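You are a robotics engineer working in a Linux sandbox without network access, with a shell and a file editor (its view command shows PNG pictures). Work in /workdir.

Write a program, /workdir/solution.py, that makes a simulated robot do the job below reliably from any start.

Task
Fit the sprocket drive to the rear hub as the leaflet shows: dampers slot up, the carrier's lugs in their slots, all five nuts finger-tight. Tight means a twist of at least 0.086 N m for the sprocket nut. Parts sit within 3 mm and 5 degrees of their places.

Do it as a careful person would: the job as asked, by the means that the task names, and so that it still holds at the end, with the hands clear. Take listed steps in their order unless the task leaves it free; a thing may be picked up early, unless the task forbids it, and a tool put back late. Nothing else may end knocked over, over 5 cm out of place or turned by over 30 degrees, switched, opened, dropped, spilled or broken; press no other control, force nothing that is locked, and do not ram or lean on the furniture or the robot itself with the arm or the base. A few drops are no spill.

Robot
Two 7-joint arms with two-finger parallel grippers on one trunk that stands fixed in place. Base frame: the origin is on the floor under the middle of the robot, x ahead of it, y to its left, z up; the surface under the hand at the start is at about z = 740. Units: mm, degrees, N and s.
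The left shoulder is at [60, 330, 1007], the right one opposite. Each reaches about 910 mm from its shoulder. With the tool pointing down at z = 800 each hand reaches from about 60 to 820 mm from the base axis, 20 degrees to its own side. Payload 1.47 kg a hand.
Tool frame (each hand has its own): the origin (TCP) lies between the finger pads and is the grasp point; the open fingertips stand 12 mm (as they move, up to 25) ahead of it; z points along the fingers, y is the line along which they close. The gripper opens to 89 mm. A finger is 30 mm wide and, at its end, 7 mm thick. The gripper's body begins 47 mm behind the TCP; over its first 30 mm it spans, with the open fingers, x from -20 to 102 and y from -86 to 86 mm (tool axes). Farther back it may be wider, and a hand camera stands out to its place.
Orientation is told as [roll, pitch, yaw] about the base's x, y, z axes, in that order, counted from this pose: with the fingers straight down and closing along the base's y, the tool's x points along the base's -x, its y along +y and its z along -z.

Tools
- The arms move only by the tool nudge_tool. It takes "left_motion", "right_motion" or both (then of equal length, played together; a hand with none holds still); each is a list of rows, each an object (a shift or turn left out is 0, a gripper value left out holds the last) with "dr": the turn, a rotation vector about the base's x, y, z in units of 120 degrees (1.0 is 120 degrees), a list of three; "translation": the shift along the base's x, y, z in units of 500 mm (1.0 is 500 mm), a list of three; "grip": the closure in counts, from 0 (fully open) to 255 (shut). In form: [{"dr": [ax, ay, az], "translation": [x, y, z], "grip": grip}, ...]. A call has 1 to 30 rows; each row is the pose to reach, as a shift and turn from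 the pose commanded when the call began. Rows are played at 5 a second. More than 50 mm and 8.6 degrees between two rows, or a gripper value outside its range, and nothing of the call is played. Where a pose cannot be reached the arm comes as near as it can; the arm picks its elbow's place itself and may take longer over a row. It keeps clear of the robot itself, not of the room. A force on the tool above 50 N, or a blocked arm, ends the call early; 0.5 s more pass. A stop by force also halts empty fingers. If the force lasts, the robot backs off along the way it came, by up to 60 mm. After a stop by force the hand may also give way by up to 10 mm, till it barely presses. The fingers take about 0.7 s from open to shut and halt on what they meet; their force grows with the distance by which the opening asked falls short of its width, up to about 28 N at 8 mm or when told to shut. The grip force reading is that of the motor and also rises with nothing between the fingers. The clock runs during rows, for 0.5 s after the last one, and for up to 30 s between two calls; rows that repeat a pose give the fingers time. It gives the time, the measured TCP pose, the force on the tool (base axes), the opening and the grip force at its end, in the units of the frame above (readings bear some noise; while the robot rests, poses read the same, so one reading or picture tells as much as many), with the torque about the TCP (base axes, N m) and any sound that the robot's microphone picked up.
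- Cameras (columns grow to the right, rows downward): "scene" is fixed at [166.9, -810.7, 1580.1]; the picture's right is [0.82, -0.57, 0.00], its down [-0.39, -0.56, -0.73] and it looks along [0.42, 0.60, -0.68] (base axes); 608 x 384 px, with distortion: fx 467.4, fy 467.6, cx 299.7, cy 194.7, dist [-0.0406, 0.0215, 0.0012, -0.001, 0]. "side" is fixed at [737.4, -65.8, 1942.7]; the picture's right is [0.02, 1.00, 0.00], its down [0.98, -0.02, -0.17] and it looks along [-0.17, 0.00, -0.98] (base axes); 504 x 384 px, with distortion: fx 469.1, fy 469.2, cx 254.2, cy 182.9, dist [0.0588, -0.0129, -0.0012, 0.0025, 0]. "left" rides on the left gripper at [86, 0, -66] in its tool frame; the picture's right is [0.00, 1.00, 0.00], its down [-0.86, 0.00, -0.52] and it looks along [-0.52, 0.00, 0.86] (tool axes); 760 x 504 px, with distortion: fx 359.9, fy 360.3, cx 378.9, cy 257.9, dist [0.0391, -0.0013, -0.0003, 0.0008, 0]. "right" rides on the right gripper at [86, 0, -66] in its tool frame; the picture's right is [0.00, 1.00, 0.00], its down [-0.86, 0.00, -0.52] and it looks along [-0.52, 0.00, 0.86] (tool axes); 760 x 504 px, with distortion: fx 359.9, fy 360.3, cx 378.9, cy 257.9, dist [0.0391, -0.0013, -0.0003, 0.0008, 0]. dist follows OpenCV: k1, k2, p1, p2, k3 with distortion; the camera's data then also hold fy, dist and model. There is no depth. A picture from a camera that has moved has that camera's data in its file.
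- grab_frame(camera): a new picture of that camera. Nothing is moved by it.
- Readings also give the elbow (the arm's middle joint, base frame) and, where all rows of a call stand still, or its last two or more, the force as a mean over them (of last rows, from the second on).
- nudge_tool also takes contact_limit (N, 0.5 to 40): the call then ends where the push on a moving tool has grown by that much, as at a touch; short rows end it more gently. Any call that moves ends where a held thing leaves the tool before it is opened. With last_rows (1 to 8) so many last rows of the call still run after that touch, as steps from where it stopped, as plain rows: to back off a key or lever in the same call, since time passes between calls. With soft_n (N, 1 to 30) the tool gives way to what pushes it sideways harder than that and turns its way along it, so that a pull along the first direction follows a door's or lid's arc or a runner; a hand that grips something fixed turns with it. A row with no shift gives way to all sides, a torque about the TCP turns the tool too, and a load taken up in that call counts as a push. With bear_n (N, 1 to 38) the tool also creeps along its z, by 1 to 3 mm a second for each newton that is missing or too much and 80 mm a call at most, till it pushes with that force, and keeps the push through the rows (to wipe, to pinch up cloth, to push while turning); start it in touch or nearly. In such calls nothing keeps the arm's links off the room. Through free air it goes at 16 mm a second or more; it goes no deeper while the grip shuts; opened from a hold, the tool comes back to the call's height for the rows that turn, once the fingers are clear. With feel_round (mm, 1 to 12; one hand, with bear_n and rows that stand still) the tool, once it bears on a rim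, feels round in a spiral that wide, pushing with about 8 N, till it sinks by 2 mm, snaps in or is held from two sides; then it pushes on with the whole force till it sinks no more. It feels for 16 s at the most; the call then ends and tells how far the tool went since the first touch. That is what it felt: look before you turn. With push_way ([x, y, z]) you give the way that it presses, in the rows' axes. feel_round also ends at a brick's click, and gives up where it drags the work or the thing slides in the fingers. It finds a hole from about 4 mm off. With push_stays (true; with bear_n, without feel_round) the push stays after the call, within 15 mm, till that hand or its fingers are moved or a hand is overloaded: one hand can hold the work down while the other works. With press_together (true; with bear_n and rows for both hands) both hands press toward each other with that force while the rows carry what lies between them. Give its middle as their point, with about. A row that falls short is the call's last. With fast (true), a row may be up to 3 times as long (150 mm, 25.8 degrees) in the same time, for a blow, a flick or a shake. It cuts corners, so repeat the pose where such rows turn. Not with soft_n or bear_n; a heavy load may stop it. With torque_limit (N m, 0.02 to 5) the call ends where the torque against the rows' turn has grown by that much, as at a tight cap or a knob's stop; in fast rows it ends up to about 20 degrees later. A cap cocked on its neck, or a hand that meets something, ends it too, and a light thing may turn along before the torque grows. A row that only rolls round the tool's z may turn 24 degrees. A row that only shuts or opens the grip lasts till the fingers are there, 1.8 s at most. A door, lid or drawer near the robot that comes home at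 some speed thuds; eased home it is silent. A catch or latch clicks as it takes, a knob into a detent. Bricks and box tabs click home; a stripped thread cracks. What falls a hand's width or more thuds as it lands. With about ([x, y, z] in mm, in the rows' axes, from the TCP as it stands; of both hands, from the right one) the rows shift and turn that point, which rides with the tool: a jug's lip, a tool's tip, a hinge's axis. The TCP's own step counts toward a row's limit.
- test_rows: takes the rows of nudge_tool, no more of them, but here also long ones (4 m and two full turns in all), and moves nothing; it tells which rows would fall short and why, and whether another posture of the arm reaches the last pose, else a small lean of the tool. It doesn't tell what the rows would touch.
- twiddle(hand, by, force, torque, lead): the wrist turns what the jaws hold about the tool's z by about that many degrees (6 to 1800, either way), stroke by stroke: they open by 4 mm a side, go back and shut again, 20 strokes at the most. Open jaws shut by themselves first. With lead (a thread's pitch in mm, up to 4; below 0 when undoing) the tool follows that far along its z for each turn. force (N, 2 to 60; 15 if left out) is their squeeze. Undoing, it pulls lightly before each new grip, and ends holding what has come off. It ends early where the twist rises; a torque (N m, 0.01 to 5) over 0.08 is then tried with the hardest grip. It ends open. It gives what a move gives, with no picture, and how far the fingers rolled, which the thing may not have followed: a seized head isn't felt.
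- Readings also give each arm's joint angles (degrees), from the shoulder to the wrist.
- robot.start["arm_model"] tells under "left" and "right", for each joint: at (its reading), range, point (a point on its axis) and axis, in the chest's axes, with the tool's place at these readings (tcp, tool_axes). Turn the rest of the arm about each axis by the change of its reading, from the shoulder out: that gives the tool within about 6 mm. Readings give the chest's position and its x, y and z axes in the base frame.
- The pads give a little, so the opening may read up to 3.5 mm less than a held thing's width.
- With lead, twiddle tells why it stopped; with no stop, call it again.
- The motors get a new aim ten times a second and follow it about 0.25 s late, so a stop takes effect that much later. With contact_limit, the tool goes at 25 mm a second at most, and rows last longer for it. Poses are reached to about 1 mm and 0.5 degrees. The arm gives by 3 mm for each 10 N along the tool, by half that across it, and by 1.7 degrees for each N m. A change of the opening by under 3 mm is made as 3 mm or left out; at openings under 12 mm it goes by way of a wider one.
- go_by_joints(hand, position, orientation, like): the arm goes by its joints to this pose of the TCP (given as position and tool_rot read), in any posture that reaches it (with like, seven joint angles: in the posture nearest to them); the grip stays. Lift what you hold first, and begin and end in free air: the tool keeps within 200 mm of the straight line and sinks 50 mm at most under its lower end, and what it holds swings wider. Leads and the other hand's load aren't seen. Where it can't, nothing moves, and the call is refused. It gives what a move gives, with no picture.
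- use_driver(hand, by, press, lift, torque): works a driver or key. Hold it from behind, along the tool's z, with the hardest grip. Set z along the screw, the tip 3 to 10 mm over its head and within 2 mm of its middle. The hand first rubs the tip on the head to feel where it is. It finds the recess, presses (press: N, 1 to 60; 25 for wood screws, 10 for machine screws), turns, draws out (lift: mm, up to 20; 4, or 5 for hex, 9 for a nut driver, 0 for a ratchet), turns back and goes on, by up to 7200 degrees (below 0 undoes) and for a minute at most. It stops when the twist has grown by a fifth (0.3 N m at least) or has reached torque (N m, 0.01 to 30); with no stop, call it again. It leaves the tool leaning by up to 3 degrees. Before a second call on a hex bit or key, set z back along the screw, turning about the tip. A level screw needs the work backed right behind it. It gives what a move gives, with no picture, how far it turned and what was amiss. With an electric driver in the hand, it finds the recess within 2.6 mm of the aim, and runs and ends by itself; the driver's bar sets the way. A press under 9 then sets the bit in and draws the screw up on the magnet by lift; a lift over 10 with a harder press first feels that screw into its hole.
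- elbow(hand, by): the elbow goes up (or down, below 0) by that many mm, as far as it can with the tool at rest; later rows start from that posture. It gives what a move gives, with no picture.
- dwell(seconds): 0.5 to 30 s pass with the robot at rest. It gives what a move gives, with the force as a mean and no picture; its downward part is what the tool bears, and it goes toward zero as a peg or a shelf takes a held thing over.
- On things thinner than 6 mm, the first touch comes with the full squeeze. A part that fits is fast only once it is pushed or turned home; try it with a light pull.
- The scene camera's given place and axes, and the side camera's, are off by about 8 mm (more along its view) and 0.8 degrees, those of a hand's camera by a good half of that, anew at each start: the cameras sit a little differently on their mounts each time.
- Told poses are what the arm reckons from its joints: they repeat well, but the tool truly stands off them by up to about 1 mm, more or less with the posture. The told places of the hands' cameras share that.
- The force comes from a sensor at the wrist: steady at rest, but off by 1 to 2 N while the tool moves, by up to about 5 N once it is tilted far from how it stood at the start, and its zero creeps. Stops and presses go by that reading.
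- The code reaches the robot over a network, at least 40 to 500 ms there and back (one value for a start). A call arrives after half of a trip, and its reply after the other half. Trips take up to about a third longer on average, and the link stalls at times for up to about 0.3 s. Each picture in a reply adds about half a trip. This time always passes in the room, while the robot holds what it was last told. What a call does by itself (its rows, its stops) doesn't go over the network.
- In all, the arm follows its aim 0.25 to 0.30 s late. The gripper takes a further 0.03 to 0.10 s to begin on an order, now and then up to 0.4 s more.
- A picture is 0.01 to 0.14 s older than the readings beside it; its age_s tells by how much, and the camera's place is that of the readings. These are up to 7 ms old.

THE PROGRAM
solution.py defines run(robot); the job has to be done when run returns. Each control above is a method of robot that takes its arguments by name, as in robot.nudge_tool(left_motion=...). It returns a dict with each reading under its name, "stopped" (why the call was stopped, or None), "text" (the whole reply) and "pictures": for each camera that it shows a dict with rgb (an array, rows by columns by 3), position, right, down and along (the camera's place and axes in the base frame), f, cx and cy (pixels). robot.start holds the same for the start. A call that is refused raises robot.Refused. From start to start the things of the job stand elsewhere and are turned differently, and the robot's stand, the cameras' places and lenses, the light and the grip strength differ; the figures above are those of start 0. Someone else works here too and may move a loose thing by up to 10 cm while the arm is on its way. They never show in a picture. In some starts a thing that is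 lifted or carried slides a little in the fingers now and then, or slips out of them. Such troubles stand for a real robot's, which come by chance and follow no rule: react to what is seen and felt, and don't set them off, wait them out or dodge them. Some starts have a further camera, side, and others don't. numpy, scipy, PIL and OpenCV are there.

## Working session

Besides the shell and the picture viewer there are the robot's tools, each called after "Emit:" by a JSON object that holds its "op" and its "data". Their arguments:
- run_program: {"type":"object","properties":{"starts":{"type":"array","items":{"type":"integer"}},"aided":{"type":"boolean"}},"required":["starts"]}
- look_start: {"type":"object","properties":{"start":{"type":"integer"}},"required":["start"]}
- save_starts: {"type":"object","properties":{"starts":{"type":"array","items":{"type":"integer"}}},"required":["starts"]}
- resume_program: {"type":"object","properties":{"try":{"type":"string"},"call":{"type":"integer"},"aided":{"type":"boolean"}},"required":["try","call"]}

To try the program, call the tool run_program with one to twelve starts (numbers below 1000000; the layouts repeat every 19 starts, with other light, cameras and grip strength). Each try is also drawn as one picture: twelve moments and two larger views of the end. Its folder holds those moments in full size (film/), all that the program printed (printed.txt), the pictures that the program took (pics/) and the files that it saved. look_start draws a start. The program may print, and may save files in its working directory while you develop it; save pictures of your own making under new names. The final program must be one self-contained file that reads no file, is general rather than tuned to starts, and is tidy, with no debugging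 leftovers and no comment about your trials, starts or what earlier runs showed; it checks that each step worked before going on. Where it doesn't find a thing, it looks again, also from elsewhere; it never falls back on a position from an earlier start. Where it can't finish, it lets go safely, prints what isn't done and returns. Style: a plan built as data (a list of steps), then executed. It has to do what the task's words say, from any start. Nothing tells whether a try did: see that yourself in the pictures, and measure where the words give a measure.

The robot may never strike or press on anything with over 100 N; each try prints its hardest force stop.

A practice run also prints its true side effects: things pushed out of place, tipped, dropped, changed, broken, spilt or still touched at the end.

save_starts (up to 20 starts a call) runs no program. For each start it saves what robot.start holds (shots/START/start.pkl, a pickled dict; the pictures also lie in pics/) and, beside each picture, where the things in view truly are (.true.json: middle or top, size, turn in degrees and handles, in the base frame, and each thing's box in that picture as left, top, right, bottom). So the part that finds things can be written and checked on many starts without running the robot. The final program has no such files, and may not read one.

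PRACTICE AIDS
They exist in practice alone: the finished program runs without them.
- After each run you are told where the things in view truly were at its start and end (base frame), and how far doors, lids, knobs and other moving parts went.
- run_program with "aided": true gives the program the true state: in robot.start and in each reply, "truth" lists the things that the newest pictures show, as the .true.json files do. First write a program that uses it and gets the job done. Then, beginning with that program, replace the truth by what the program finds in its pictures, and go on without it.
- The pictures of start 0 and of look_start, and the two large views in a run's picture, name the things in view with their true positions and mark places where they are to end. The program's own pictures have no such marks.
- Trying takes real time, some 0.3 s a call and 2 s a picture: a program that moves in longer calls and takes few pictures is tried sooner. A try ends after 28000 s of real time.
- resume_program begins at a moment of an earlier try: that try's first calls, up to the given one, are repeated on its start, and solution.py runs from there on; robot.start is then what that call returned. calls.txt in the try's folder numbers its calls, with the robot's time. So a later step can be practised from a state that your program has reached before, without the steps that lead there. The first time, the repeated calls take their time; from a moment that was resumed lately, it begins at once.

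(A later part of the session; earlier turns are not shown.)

View /workdir/v/a.png

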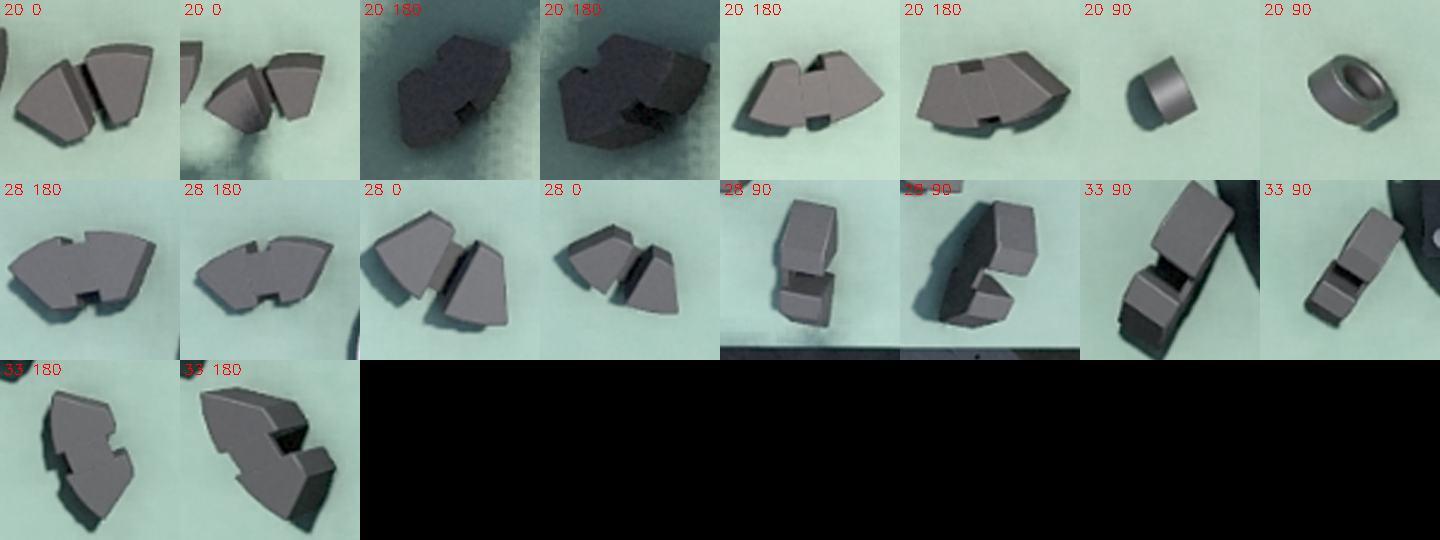

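```bash
cd /workdir && wc -l src/*.py && cat mk.sh st.sh lc.sh ed.py
```

```text
  108 src/a_geometry.py
   52 src/b_shapes.py
  140 src/c_parts.py
  168 src/d_views.py
  118 src/e_finding.py
  189 src/f_arms.py
  156 src/g_bench.py
  327 src/h_steps.py
   46 src/i_plan.py
 1304 total
#!/bin/sh
# mk.sh [extra files]: builds solution.py with the logging wrapper
cd /workdir; cat src/*.py "$@" dev/logwrap.py > solution.py; python3 -m py_compile solution.py; date
#!/bin/sh
# st.sh NNN : troubles in each start of a run
for d in /workdir/runs/$1_start*; do echo "== $(basename $d) $(grep '^real' $d/printed.txt)"; awk '/^  #/{n=$1} /^Could|^Not done|Error|Traceback|~ bench p/{print n, substr($0,1,'${2:-170}')}' $d/printed.txt; done
#!/bin/sh
# lc.sh NNN start from to : log between two calls
awk -v a=$3 -v b=$4 '/^  #/{n=substr($1,2)+0} n>=a&&n<=b' /workdir/runs/$1_start$2/printed.txt | sed -E "s/nudge//; s/ t [0-9.]+//; s/, /,/g; s/'contact_limit': /cl/; s/stopped in row ([0-9]+) \((left|right) hand\):/@\1/; s/; the commanded pose is now the measured one//; s/ M \[[^]]*\]/${5:+&}/; s/\[-?0\.[0-9],-?0\.[0-9],(-?[0-9.]+)\] F/\1 F/; s/  */ /g"
def rep(p,a,b):
    p='/workdir/src/'+p; s=open(p).read(); assert s.count(a)==1,(p,s.count(a),a); open(p,'w').write(s.replace(a,b))
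def fn(p,name,new):
    """replace def name (function or method) by new text"""
    import ast
    p='/workdir/src/'+p; s=open(p).read(); L=s.split('\n')
    ns=[n for n in ast.walk(ast.parse(s)) if isinstance(n,(ast.FunctionDef,ast.ClassDef)) and n.name==name]; assert len(ns)==1,(name,len(ns)); n=ns[0]
    a=min([n.lineno]+[d.lineno for d in n.decorator_list])-1
    L[a:n.end_lineno+(0 if new else 1 if n.col_offset else 2)]=new.strip('\n').split('\n') if new else []
    open(p,'w').write('\n'.join(L))
```

```bash
cd /workdir && cat src/a_geometry.py src/b_shapes.py src/c_parts.py
```

```text
import copy
import itertools
import math
from collections import namedtuple
from dataclasses import dataclass

import cv2
import numpy as np
from scipy import ndimage
from scipy.spatial.transform import Rotation

HANDS = ("left", "right")
TABLE_Z = 740.0
UP = np.array([0.0, 0.0, 1.0])
ORIGIN = np.zeros(3)
FINGERS_DOWN = np.diag([-1.0, 1.0, -1.0])
FIFTHS = 72.0 * np.arange(5)

POCKET_RADIUS = 47.5
STUD_RADIUS = 55.0
DAMPER_SEAT, CARRIER_SEAT = -21.7, -15.8                    # undersides, from the hub's rim
SPROCKET_SEAT, NUT_SEAT, CARRIER_TOP = 23.8, 30.8, 40.8     # from the ends of the carrier's lugs
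THREAD_PITCH = 1.5
NUT_TORQUE = 0.14


# ---------------------------------------------------------------- poses (4 x 4)

def turn(vector):
    return Rotation.from_rotvec(np.asarray(vector, float), degrees=True).as_matrix()


def turn_between(a, b):
    """The rotation vector, in degrees, that takes pose a's axes to pose b's."""
    return Rotation.from_matrix(b[:3, :3] @ a[:3, :3].T).as_rotvec(degrees=True)


def offset(a, b):
    """The shift and the turn from pose a to pose b."""
    return np.r_[b[:3, 3] - a[:3, 3], turn_between(a, b)]


def pose(at=(0, 0, 0), yaw=0.0, axes=None):
    result = np.eye(4)
    c, s = math.cos(math.radians(yaw)), math.sin(math.radians(yaw))
    result[:3, :3] = [[c, -s, 0], [s, c, 0], [0, 0, 1]] if axes is None else axes
    result[:3, 3] = at
    return result


def inverse(frame):
    return pose(-frame[:3, 3] @ frame[:3, :3], axes=frame[:3, :3].T)


def apply(frame, points):
    return np.asarray(points, float) @ frame[:3, :3].T + frame[:3, 3]


def moved(frame, shift=(0, 0, 0), rotation=None):
    """The pose shifted, and turned about its own origin, in the outer axes."""
    axes = frame[:3, :3] if rotation is None else turn(rotation) @ frame[:3, :3]
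    return pose(frame[:3, 3] + shift, axes=axes)


def raised(frame, height):
    return moved(frame, height * UP)


def at_height(frame, z):
    return raised(frame, z - frame[2, 3])


def hand_pose(at, yaw, lean=(0, 0, 0)):
    return pose(at, axes=turn(lean) @ turn(yaw * UP) @ FINGERS_DOWN)


def yaw_and_lean(tool):
    axis = np.cross(UP, -tool[:3, 2])
    lean = axis / max(length(axis), 1e-9) * math.degrees(math.atan2(length(axis), -tool[2, 2]))
    return yaw_of(turn(-lean) @ tool[:3, :3] @ FINGERS_DOWN), lean


def yaw_of(frame):
    return math.degrees(math.atan2(frame[1, 0], frame[0, 0]))


def tilt_of(frame):
    return math.degrees(math.acos(np.clip(frame[2, 2], -1, 1)))


def wrap(angle, period=360.0):
    return (angle + period / 2) % period - period / 2


def polar(radius, angle, z=0.0):
    a = np.radians(angle)
    return np.stack(np.broadcast_arrays(radius * np.cos(a), radius * np.sin(a), z), -1).astype(float)


def length(vector):
    return float(np.linalg.norm(vector))


def apart(a, b):
    """The level distance between two poses."""
    return length(a[:2, 3] - b[:2, 3])


# ---------------------------------------------------------------- shapes of the parts

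def arc(radius, z, start=0.0, end=360.0, centre=(0, 0, 0), spacing=2.5):
    count = max(2, round(math.radians(end - start) * radius / spacing))
    angles = start + (end - start) * (np.arange(count) + 0.5) / count
    return np.hstack([polar(radius, angles, z) + centre, polar(1.0, angles + 90)])


def line(a, b, spacing=2.0):
    a, b = np.asarray(a, float), np.asarray(b, float)
    count = max(2, round(length(b - a) / spacing))
    points = a + np.outer((np.arange(count) + 0.5) / count, b - a)
    return np.hstack([points, np.tile((b - a) / length(b - a), (count, 1))])


def repeated(curve, angles):
    return np.vstack([(curve.reshape(-1, 3) @ turn(a * UP).T).reshape(-1, 6) for a in angles])


def folded(points, period, phase=0.0):
    """Radius, and the coordinates in the nearest of the sectors that repeat round z."""
    radius = np.hypot(points[..., 0], points[..., 1])
    angle = np.radians(wrap(np.degrees(np.arctan2(points[..., 1], points[..., 0])) - phase, period))
    return radius, radius * np.cos(angle), np.abs(radius * np.sin(angle)), points[..., 2]


class Shape:
    """A part's edges (points with tangents), its upright cylinders and its solid."""

    STEPS = np.r_[1.2, 2.0, np.arange(3.0, 30, 2.0), np.arange(30.0, 150, 5.0)]

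    def __init__(self, curves, posts, solid):
        self.curves, self.posts, self.solid = curves, posts, solid

    def edges(self, eye):
        """All edges, with the cylinders' outlines as they appear from the eye."""
        curves = list(self.curves)
        for centre, radius, low, high in self.posts:
            way = (eye - centre)[:2]
            heading = math.degrees(math.atan2(way[1], way[0]))
            spread = math.degrees(math.acos(min(1.0, radius / max(length(way), 1e-6))))
            for side in (-spread, spread):
                foot = centre + polar(radius, heading + side)
                curves.append(line(foot + low * UP, foot + high * UP))
        return np.vstack(curves)

    def hides(self, points, eye):
        rays = eye - points
        rays /= np.linalg.norm(rays, axis=1, keepdims=True)
        return self.solid(points[:, None] + self.STEPS[:, None] * rays[:, None]).any(axis=1)


def mirrored(*curves):
    return [np.vstack([curve, curve * [1, -1, 1, 1, -1, 1]]) for curve in curves]


def tip_length(opening):
    """How far the fingertips stand ahead of the TCP; they swing on 55 mm links."""
    return math.sqrt(55.0 ** 2 - (opening / 2 - 9.5) ** 2) - 30.4


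def finger_shape(opening, margin=-1.0):
    """Both fingers in the tool's frame, their solid grown by the margin."""
    y, z = opening / 2, tip_length(opening) - 1.5

    def solid(p):
        out, back = np.abs(p[..., 1]) - y, z - p[..., 2]
        thickness = np.where(back > 12.7 - margin, 13 + np.maximum(0, back - 30), 7.6)
        return (np.abs(p[..., 0]) < 15 + margin) & (out > -margin) & (back > -margin) & (out < thickness + margin)

    return Shape(mirrored(line([15.3, y + 1, z], [15.3, y + 6.6, z], 1),
                          line([15.3, y + 7.6, z - 1], [15.3, y + 7.6, z - 10.7]),
                          line([15.3, y + 8.6, z - 12.7], [15.3, y + 11.9, z - 12.7], 1),
                          line([15.3, y + 12.9, z - 13.7], [15.3, y + 12.9, z - 30]),
                          line([12, y, z], [-12, y, z]),
                          line([-14, y, z - 2], [-14, y, z - 25])), [], solid)


def hub_shape():
    """The origin lies on the axle, level with the rim; x runs along a rib."""
    def solid(p):
        r, _, y, z = folded(p, 72)
        walls = (r < 29) | ((r > 66.3) & (r < 71.7)) | ((y < 2.3) & (r < 70))
        return z < np.select([r < 8.1, walls, r < 70, r < 87], [45.7, -1.8, -24, -27.3], -np.inf)

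    rib = mirrored(line([32, 1.5, -0.3], [64, 1.5, -0.3], 3), line([32, 3.1, -2], [64, 3.1, -2], 3))
    ribs = repeated(np.vstack(rib), FIFTHS)
    return Shape([arc(71.7, 0), arc(66.1, 0), arc(29, -0.3), ribs, arc(87.9, -26.1), arc(5.5, 48.1, spacing=1.5)],
                 [(ORIGIN, 8.3, 5, 40)], solid)


def damper_shape():
    """The origin lies under the slot's middle; x runs along the slot, to the round side."""
    axle = np.array([-POCKET_RADIUS, 0, 0])

    def solid(p):
        x, y, z = p[..., 0] + POCKET_RADIUS, np.abs(p[..., 1]), p[..., 2]
        wedges = (x > 30.8) & (y > 6.2) & (np.hypot(x, y) < 62.6) & (y < 0.735 * x - 5.2) & (z < 20.1)
        return (z > 0.3) & (wedges | ((np.abs(x - 48) < 9.7) & (y < 7) & (z < 3.7)))

    curves = []
    for z, grown in ((0, 0.3), (20.4, 0)):
        corners = axle + [polar(62.9 + grown, 5.4, z), [30.5 - grown, 5.9, z],
                          [30.5 - grown, 17.6 + grown / 2, z], polar(62.9 + grown, 32.8 + grown, z)]
        curves += [line(a, b) for a, b in zip(corners, corners[1:])] + [arc(62.9 + grown, z, 5.4, 32.8, axle, 2)]
    return Shape(mirrored(*curves, *[line(corner - 2 * UP, corner - 19 * UP) for corner in corners]), [], solid)


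def carrier_shape():
    """The origin lies on the axis, level with the lugs' ends; x points to a lug, between two studs."""
    def solid(p):
        r, x, y, z = folded(p, 72, 36)
        return z < np.select([r < 8.8, r < 24.7, np.hypot(x - STUD_RADIUS, y) < 4.6, r < 70.5],
                             [0, 40.8 - np.maximum(0, r - 22), 39.3, 22.9], -np.inf)

    studs = polar(STUD_RADIUS, FIFTHS + 36)
    return Shape([arc(70.8, 23.3), arc(17.9, 41.2, spacing=1.5), arc(8.8, 41.2, spacing=1.5),
                  np.vstack([arc(3.9, 40.7, centre=stud, spacing=1.5) for stud in studs])],
                 [(stud, 4.9, 25.3, 38.7) for stud in studs] + [(ORIGIN, 24.9, 25.3, 37)], solid)


def sprocket_shape():
    """The origin lies in the middle of the underside; x points through a window."""
    def solid(p):
        r, _, y, z = folded(p, 72, 36)
        return (z > 0) & (z < 6.6) & (r > 25.7) & (r < 99) & ~((r > 61.6) & (r < 85.9) & (y > 16.5))

    fifth = np.vstack([arc(61.9, 7, 15.7, 56.3), arc(85.6, 7, 11.3, 60.7),
                       *mirrored(line(polar(61.9, 15.7, 7), polar(85.6, 11.3, 7))),
                       arc(5.2, 7, centre=(STUD_RADIUS, 0, 0), spacing=1.5)])
    tooth = mirrored(line(polar(97, 2.9, 7), polar(103, 1.0, 7), 4))[0]
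    return Shape([arc(25.4, 7), repeated(fifth, FIFTHS + 36), repeated(tooth, np.arange(4.5, 360, 9))], [], solid)


def nut_shape():
    """The origin lies in the middle of the flange's underside; x points to a corner."""
    def solid(p):
        r, x, _, z = folded(p, 60, 30)
        return (r > 5.7) & (z > 0.2) & (((x < 8.2) & (z < 9.9)) | ((r < 10.6) & (z < 0.9)))

    corners = repeated(line([9.8, 0, 3], [9.8, 0, 9.5], 0.8), np.arange(0, 360, 60))
    flats = repeated(line(polar(9.9, 0, 10.2), polar(9.9, 60, 10.2), 1.5), np.arange(0, 360, 60))
    return Shape([arc(10.9, 0.5, spacing=1), arc(5.4, 10.6, spacing=1), flats, corners], [], solid)


def collar_shape():
    def solid(p):
        r, z = np.hypot(p[..., 0], p[..., 1]), p[..., 2]
        return (r > 9.1) & (r < 13.7) & (z > 0.3) & (z < 15.7)

    return Shape([arc(14, 0, spacing=1.5), arc(14, 16, spacing=1.5), arc(8.8, 16, spacing=1.5)],
                 [(ORIGIN, 14, 1, 15)], solid)


Grasp = namedtuple("Grasp", "tool width opening")    # the tool's pose in the part's frame, and both openings


def grasps(yaws, tips, width, opening, radius=0.0, places=(0,), off_centre=(0,)):
    """Grasps from above, with the fingertips at that height on the part."""
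    return [Grasp(pose(yaw=place) @ hand_pose([radius, 0, tips + tip_length(width)], yaw) @ pose([shift, 0, 0]),
                  width, opening) for place in places for yaw in yaws for shift in off_centre]


@dataclass(eq=False)
class Kind:
    name: str
    shape: Shape
    radius: float
    face: float             # the height of its widest face
    rest: float = 0.0       # how far over the table it lies
    count: int = 1
    grasps: list = ()       # those by which it can be mounted
    spare: list = ()        # those that only serve to get it out of a tight place

    @property
    def big(self):
        return self.radius > 50


HUB = Kind("hub", hub_shape(), radius=94, face=-28, rest=114.7)
DAMPER = Kind("damper", damper_shape(), radius=35, face=18, count=5,
              grasps=grasps((90, -90), 15, 31.7, 48, radius=-0.8), spare=grasps((0, 180), 8, 68, 82, radius=5))
CARRIER = Kind("carrier", carrier_shape(), radius=71, face=22, grasps=grasps(range(0, 360, 36), 26, 50, 64))
SPROCKET = Kind("sprocket", sprocket_shape(), radius=104, face=6, rest=18,
                grasps=grasps((90, -90), -1.9, 37.2, 51, radius=40.8, places=FIFTHS))
NUT = Kind("nut", nut_shape(), radius=11, face=7, count=5, grasps=grasps(range(0, 360, 60), 2.5, 19.6, 32),
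           spare=grasps(range(0, 360, 20), 4, 19.6, 30, off_centre=(0, 6, -6)))
COLLAR = Kind("collar", collar_shape(), radius=14, face=13, grasps=grasps(range(0, 360, 15), 4, 28, 40),
              spare=grasps(range(0, 360, 15), 8, 28, 38, off_centre=(0, 7, -7)))
LOOSE_KINDS = (SPROCKET, CARRIER, DAMPER, COLLAR, NUT)
```

```bash
cd /workdir && cat src/d_views.py src/e_finding.py
```

```text
# ---------------------------------------------------------------- pictures

class View:
    """A hand camera's picture; mount is the camera's pose on the tool, shared by the hand's views."""

    def __init__(self, picture, mount, tool, opening):
        self.mount, self.tool, self.opening = mount, tool, opening
        self.focal = np.array([picture["f"], picture.get("fy", picture["f"])], float)
        self.middle = np.array([picture["cx"], picture["cy"]], float)
        self.dist = np.array(picture.get("dist", np.zeros(5)), float)
        self.smooth = cv2.GaussianBlur(np.asarray(picture["rgb"], np.float32), (0, 0), 0.7)

    @property
    def camera(self):
        return self.tool @ self.mount

    @property
    def fingers(self):
        return finger_shape(self.opening, margin=2.0), self.tool

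    def in_hand(self):
        """The same view with the tool's frame in place of the base's."""
        view = copy.copy(self)
        view.tool = pose()
        return view

    def project(self, points):
        local = apply(inverse(self.camera), points)
        depth = np.maximum(local[..., 2], 1.0)
        x, y = np.clip(local[..., 0] / depth, -2, 2), np.clip(local[..., 1] / depth, -2, 2)
        k1, k2, p1, p2, k3 = self.dist
        r2 = np.minimum(x * x + y * y, 2.2)
        gain = 1 + r2 * (k1 + r2 * (k2 + r2 * k3))
        bent = np.stack([x * gain + 2 * p1 * x * y + p2 * (r2 + 2 * x * x),
                         y * gain + 2 * p2 * x * y + p1 * (r2 + 2 * y * y)], -1)
        return bent * self.focal + self.middle

    def shows(self, pixels):
        return ((pixels > 4) & (pixels < np.array(self.smooth.shape[1::-1]) - 5)).all(axis=-1)


def sample(image, pixels):
    grid = np.asarray(pixels, np.float32)
    flat = grid.reshape(-1, grid.shape[-2], 2)
    values = cv2.remap(image, flat, None, cv2.INTER_LINEAR)
    return values.reshape(grid.shape[:-1] + image.shape[2:])


Edges = namedtuple("Edges", "points pixels normals index")


def visible_edges(view, shape, frame, others=()):
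    """The shape's edge points that the view shows; others are (shape, pose) that may hide them."""
    eye = view.camera[:3, 3]
    edges = shape.edges(apply(inverse(frame), eye))
    points = apply(frame, edges[:, :3])
    pixels = view.project(points)
    along = view.project(points + 0.5 * edges[:, 3:] @ frame[:3, :3].T) - pixels
    size = np.linalg.norm(along, axis=1)
    keep = view.shows(pixels) & (size > 0.2 * np.median(size))
    for cover, place in [(shape, frame), *others]:
        back = inverse(place)
        keep[keep] = ~cover.hides(apply(back, points[keep]), apply(back, eye))
    normals = along[keep][:, ::-1] * [1, -1] / size[keep, None]
    return Edges(points[keep], pixels[keep], normals, np.flatnonzero(keep))


def find_edges(view, edges, reach):
    """For each edge point, the offset along its normal to the picture's edge, and its strength."""
    steps = np.arange(-reach - 1, reach + 1.01, 0.5)
    across = edges.pixels[:, None] + steps[:, None] * edges.normals[:, None]
    beside = edges.normals[:, None, ::-1] * [1, -1]
    profile = sum(sample(view.smooth, across + k * beside) for k in (-1.2, 0, 1.2)) / 3
    slope = np.linalg.norm(profile[:, 2:] - profile[:, :-2], axis=2)
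    contrast = slope / (2.5 + 0.03 * profile[:, 1:-1].mean(axis=2))
    before, here, after = slope[:, :-2], slope[:, 1:-1], slope[:, 2:]
    strength = (contrast ** 2 / (1 + contrast ** 2))[:, 1:-1] * ((here >= before) & (here > after))
    best = np.argmax(strength * np.exp(-0.7 * (steps[2:-2] / reach) ** 2), axis=1)
    pick = (np.arange(len(best)), best)
    bend = np.minimum(before[pick] - 2 * here[pick] + after[pick], -1e-6)
    fraction = np.clip(0.5 * (before[pick] - after[pick]) / bend, -0.5, 0.5)
    return steps[2:-2][best] + 0.5 * fraction, strength[pick]


def pixel_gradients(view, edges):
    """Pixels along each edge's normal for a millimetre along each base axis."""
    shifted = view.project(edges.points[:, None] + 0.2 * np.eye(3)) - edges.pixels[:, None]
    return np.einsum("nij,nj->ni", shifted, edges.normals) / 0.2


def grid(*spans):
    """All combinations of offsets; each span is (half width, step)."""
    axes = [np.arange(-half, half + step / 2, step) for half, step in spans]
    return np.stack(np.meshgrid(*axes, indexing="ij"), -1).reshape(-1, len(spans))


def search(shape, frame, views, shifts, yaws=(0.0,), others=(), width=1.5):
    """The shifted and turned pose whose edges best lie on those of the pictures."""
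    scores = np.zeros((len(yaws), len(shifts)))
    for view in views:
        image = np.log(cv2.GaussianBlur(view.smooth, (0, 0), 0.6 * width) + 15)
        for row, yaw in zip(scores, yaws):
            edges = visible_edges(view, shape, moved(frame, rotation=yaw * frame[:3, 2]), others)
            if len(edges.index) > 8:
                pixels = view.project(edges.points + shifts[:, None])
                step = sample(image, pixels + width * edges.normals) - sample(image, pixels - width * edges.normals)
                step = np.linalg.norm(step, axis=2) * view.shows(pixels)
                row += (step / (step + 0.25)).mean(axis=1)
    turn_index, shift_index = np.unravel_index(scores.argmax(), scores.shape)
    return moved(frame, shifts[shift_index], yaws[turn_index] * frame[:3, 2])


def edge_equations(view, shape, frame, others, reach):
    """Rows for the part's six freedoms, the camera's six, the edge's offset and its strength."""
    edges = visible_edges(view, shape, frame, others)
    if len(edges.index) < 3:
        return np.zeros((0, 14))
    slopes, camera = pixel_gradients(view, edges), view.camera
    return np.column_stack([slopes, np.radians(np.cross(edges.points - frame[:3, 3], slopes)),
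                            -slopes @ camera[:3, :3],
                            -np.radians(np.cross(edges.points - camera[:3, 3], slopes)) @ camera[:3, :3],
                            *find_edges(view, edges, reach)])


def solve_edges(matrix, offsets, strength, spread, expected, reach):
    """Least squares that discounts stray edges; also gives the share of edges that then fit."""
    prior = 1 / (np.asarray(spread, float) + 1e-4) ** 2
    change = np.zeros(len(prior))
    for _ in range(8):
        weights = strength / (1 + ((offsets - matrix @ change) / max(0.7, reach / 3)) ** 2) ** 2
        change = np.linalg.solve(matrix.T @ (matrix * weights[:, None]) + np.diag(prior),
                                 matrix.T @ (weights * offsets) + prior * expected)
    return change, float(np.sum(strength * (np.abs(offsets - matrix @ change) < 1.2)) / max(len(offsets), 30))


def refine(shape, frame, views, spread, others=(), reaches=(5, 4, 3, 2.5, 2.5)):
    """The pose that lays the shape's edges on the pictures' and its fit; spread says how free it is."""
    guess = frame
    for reach in reaches:
        rows = np.vstack([edge_equations(view, shape, frame, [view.fingers, *others], reach) for view in views])
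        change, fit = solve_edges(rows[:, :6], rows[:, 12], rows[:, 13], spread, offset(frame, guess), reach)
        frame = moved(frame, change[:3], change[3:])
    return frame, fit


def mount_roughly(views):
    """Shifts the camera's mount till the fingers stand where the pictures show them."""
    mount = views[0].mount
    shifts = grid((8, 1), (8, 1), (15, 1.5)) @ mount[:3, :3].T
    fingers = search(finger_shape(views[0].opening), pose(), [view.in_hand() for view in views], shifts, width=2.5)
    mount[:] = inverse(fingers) @ mount


def mount_exactly(views, hub):
    """Fits the camera's mount and the hub's pose together; gives that pose and its fit."""
    mount = views[0].mount
    for reach in (9, 7, 6, 5, 4, 3, 2.5, 2, 2):
        on_hub = np.vstack([edge_equations(view, HUB.shape, hub, [view.fingers], reach) for view in views])
        on_hand = np.vstack([edge_equations(view, finger_shape(view.opening), view.tool, [], reach) for view in views])
        on_hand[:, :6] = 0
        rows = np.vstack([on_hub[::2], on_hand])
        spread = (5, 5, 3, 0, 0, 3, 3, 3, 3, 0.3, 0.3, 0.3)
        change, fit = solve_edges(rows[:, :12], rows[:, 12], rows[:, 13], spread, 0.0, reach)
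        hub = moved(hub, change[:3], change[3:6])
        mount[:] = mount @ pose(change[6:9], axes=turn(change[9:]))
    return hub, fit


# ---------------------------------------------------------------- finding things

CELL = 2.0
CELLS = grid((400, CELL), (900, CELL)).reshape(401, 901, 2) + [580.0, 0.0]
LYING = (4, 4, 0, 0, 0, 15)


@dataclass(eq=False)
class Part:
    kind: Kind
    frame: np.ndarray
    fit: float = 1.0

    @property
    def cover(self):
        return self.kind.shape, self.frame

    @property
    def middle(self):
        return apply(self.frame, self.kind.face * UP)

    def lowest(self, outer):
        rim = np.vstack(self.kind.shape.curves)[:, :3]
        return apply(outer @ self.frame, np.vstack([rim, ORIGIN]))[:, 2].min()


def table_likeness(view):
    """For each pixel, from 0 to 1, how much it has the green of the table, in light or shade."""
    red, green, blue = np.log(view.smooth + 10).transpose(2, 0, 1)
    excess = np.minimum(green - 0.55 * red - 0.45 * blue, green - red)
    usual = np.median(np.r_[excess[excess > 0.09], 0.17])
    return np.clip(1 + (excess - usual + 0.03) / 0.08, 0, 1).astype(np.float32)


def from_above(view, image, height):
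    """The block of cells under the camera, and the image laid on them at that height over the table."""
    eye = view.camera[:3, 3] - (TABLE_Z + height) * UP
    block = np.ix_(np.abs(CELLS[:, 0, 0] - eye[0]) < 1.2 * eye[2], np.abs(CELLS[0, :, 1] - eye[1]) < 1.2 * eye[2])
    return block, sample(image, view.project(np.insert(CELLS[block], 2, TABLE_Z + height, axis=2)))


def bare_table(views):
    """The cells where some view shows nothing but the table."""
    bare = np.zeros(CELLS.shape[:2], bool)
    for view in views:
        block, likeness = from_above(view, table_likeness(view), 0)
        bare[block] |= ndimage.binary_opening(cv2.blur(likeness, (3, 3)) > 0.6, iterations=3)
    return bare


def template(kind, yaw):
    """Weights that reward a blob of the kind's outline with bare table round it."""
    half = CELL * math.ceil((kind.radius + 14) / CELL)
    cells = grid((half, CELL), (half, CELL))
    inside = kind.shape.solid(np.insert(cells, 2, kind.face, axis=1) @ turn(yaw * UP))
    inside = ndimage.binary_fill_holes(inside.reshape(round(math.sqrt(len(cells))), -1))
    band = np.abs(CELL * ndimage.distance_transform_edt(~inside) - 8) <= 4
    return (band / band.sum() - inside / inside.sum()).astype(np.float32)


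def blobs(view, kind):
    """(score, pose) of the likeliest places for a part of this kind."""
    block, likeness = from_above(view, table_likeness(view), kind.rest + kind.face)
    yaws = np.arange(0, 180, 15) if kind is DAMPER else [0]
    scores = np.array([cv2.filter2D(likeness, -1, template(kind, yaw)) for yaw in yaws])
    best = scores.max(axis=0)
    peaks = (best == ndimage.maximum_filter(best, round(kind.radius))) & (best > (0.3 if kind.big else 0.55))
    found = [(best[i, j], pose([*CELLS[block][i, j], TABLE_Z + kind.rest], yaws[scores[:, i, j].argmax()]))
             for i, j in np.argwhere(peaks)]
    return sorted(found, key=lambda blob: -blob[0])


def exposure(view, part, others):
    """How steeply the view looks down on the part, from 0 to 1; 0 if it shows too little of it."""
    eye = view.camera[:3, 3]
    points = part.middle + polar(0.8 * part.kind.radius, np.arange(0, 360, 45))
    seen = view.shows(view.project(points))
    for shape, frame in [view.fingers, *(other.cover for other in others)]:
        back = inverse(frame)
        seen[seen] = ~shape.hides(apply(back, points[seen]), apply(back, eye))
    steepness = (eye - part.middle)[2] / length(eye - part.middle)
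    return steepness if seen.mean() > 0.7 and steepness > 0.72 else 0.0


def examine(part, views, others):
    """The part, fitted in the views that show it best, from a rough place and any turn."""
    ranked = sorted(((exposure(view, part, others), i) for i, view in enumerate(views)), reverse=True)
    views = [views[i] for steepness, i in ranked[:2] if steepness > 0]
    kind, frame, covers = part.kind, part.frame, [other.cover for other in others]
    if not views:
        return Part(kind, frame, 0.0)
    if kind.big:
        near = search(kind.shape, frame, views, grid((24, 2), (24, 2), (0, 1)), width=2.0)
        starts = [frame, search(kind.shape, near, views, grid((2, 2), (2, 2), (0, 1)), np.arange(0, 72, 3))]
    else:
        starts = [frame, frame @ pose(yaw=180 if kind is DAMPER else 30)]
        starts += [search(kind.shape, start, views, grid((6, 1), (6, 1), (0, 1)), others=covers) for start in starts]
    fits = [refine(kind.shape, start, views, LYING, covers) for start in starts]
    return Part(kind, *max(fits, key=lambda result: result[1]))


def find(kind, views, others, wanted, known=()):
    """Up to so many parts of this kind besides the known ones; others are parts that stand about."""
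    candidates = [(score, frame) for view in (views if wanted else ()) for score, frame in blobs(view, kind)[:15]
                  if exposure(view, Part(kind, frame), others)]
    tried, found = [], []
    for score, frame in sorted(candidates, key=lambda blob: -blob[0]):
        if len(tried) >= 15 or sum(part.fit > 0.7 for part in found) >= wanted:
            break
        if all(apart(frame, earlier) > 0.4 * kind.radius for earlier in tried):
            tried.append(frame)
            part = examine(Part(kind, frame), views, others)
            alone = all(apart(part.frame, other.frame) > 18 for other in [*found, *known, *others])
            if alone and part.fit > (0.52 if kind.big else max(0.58, 1.35 - score)):
                found.append(part)
    return sorted(found, key=lambda part: -part.fit)[:wanted]
```

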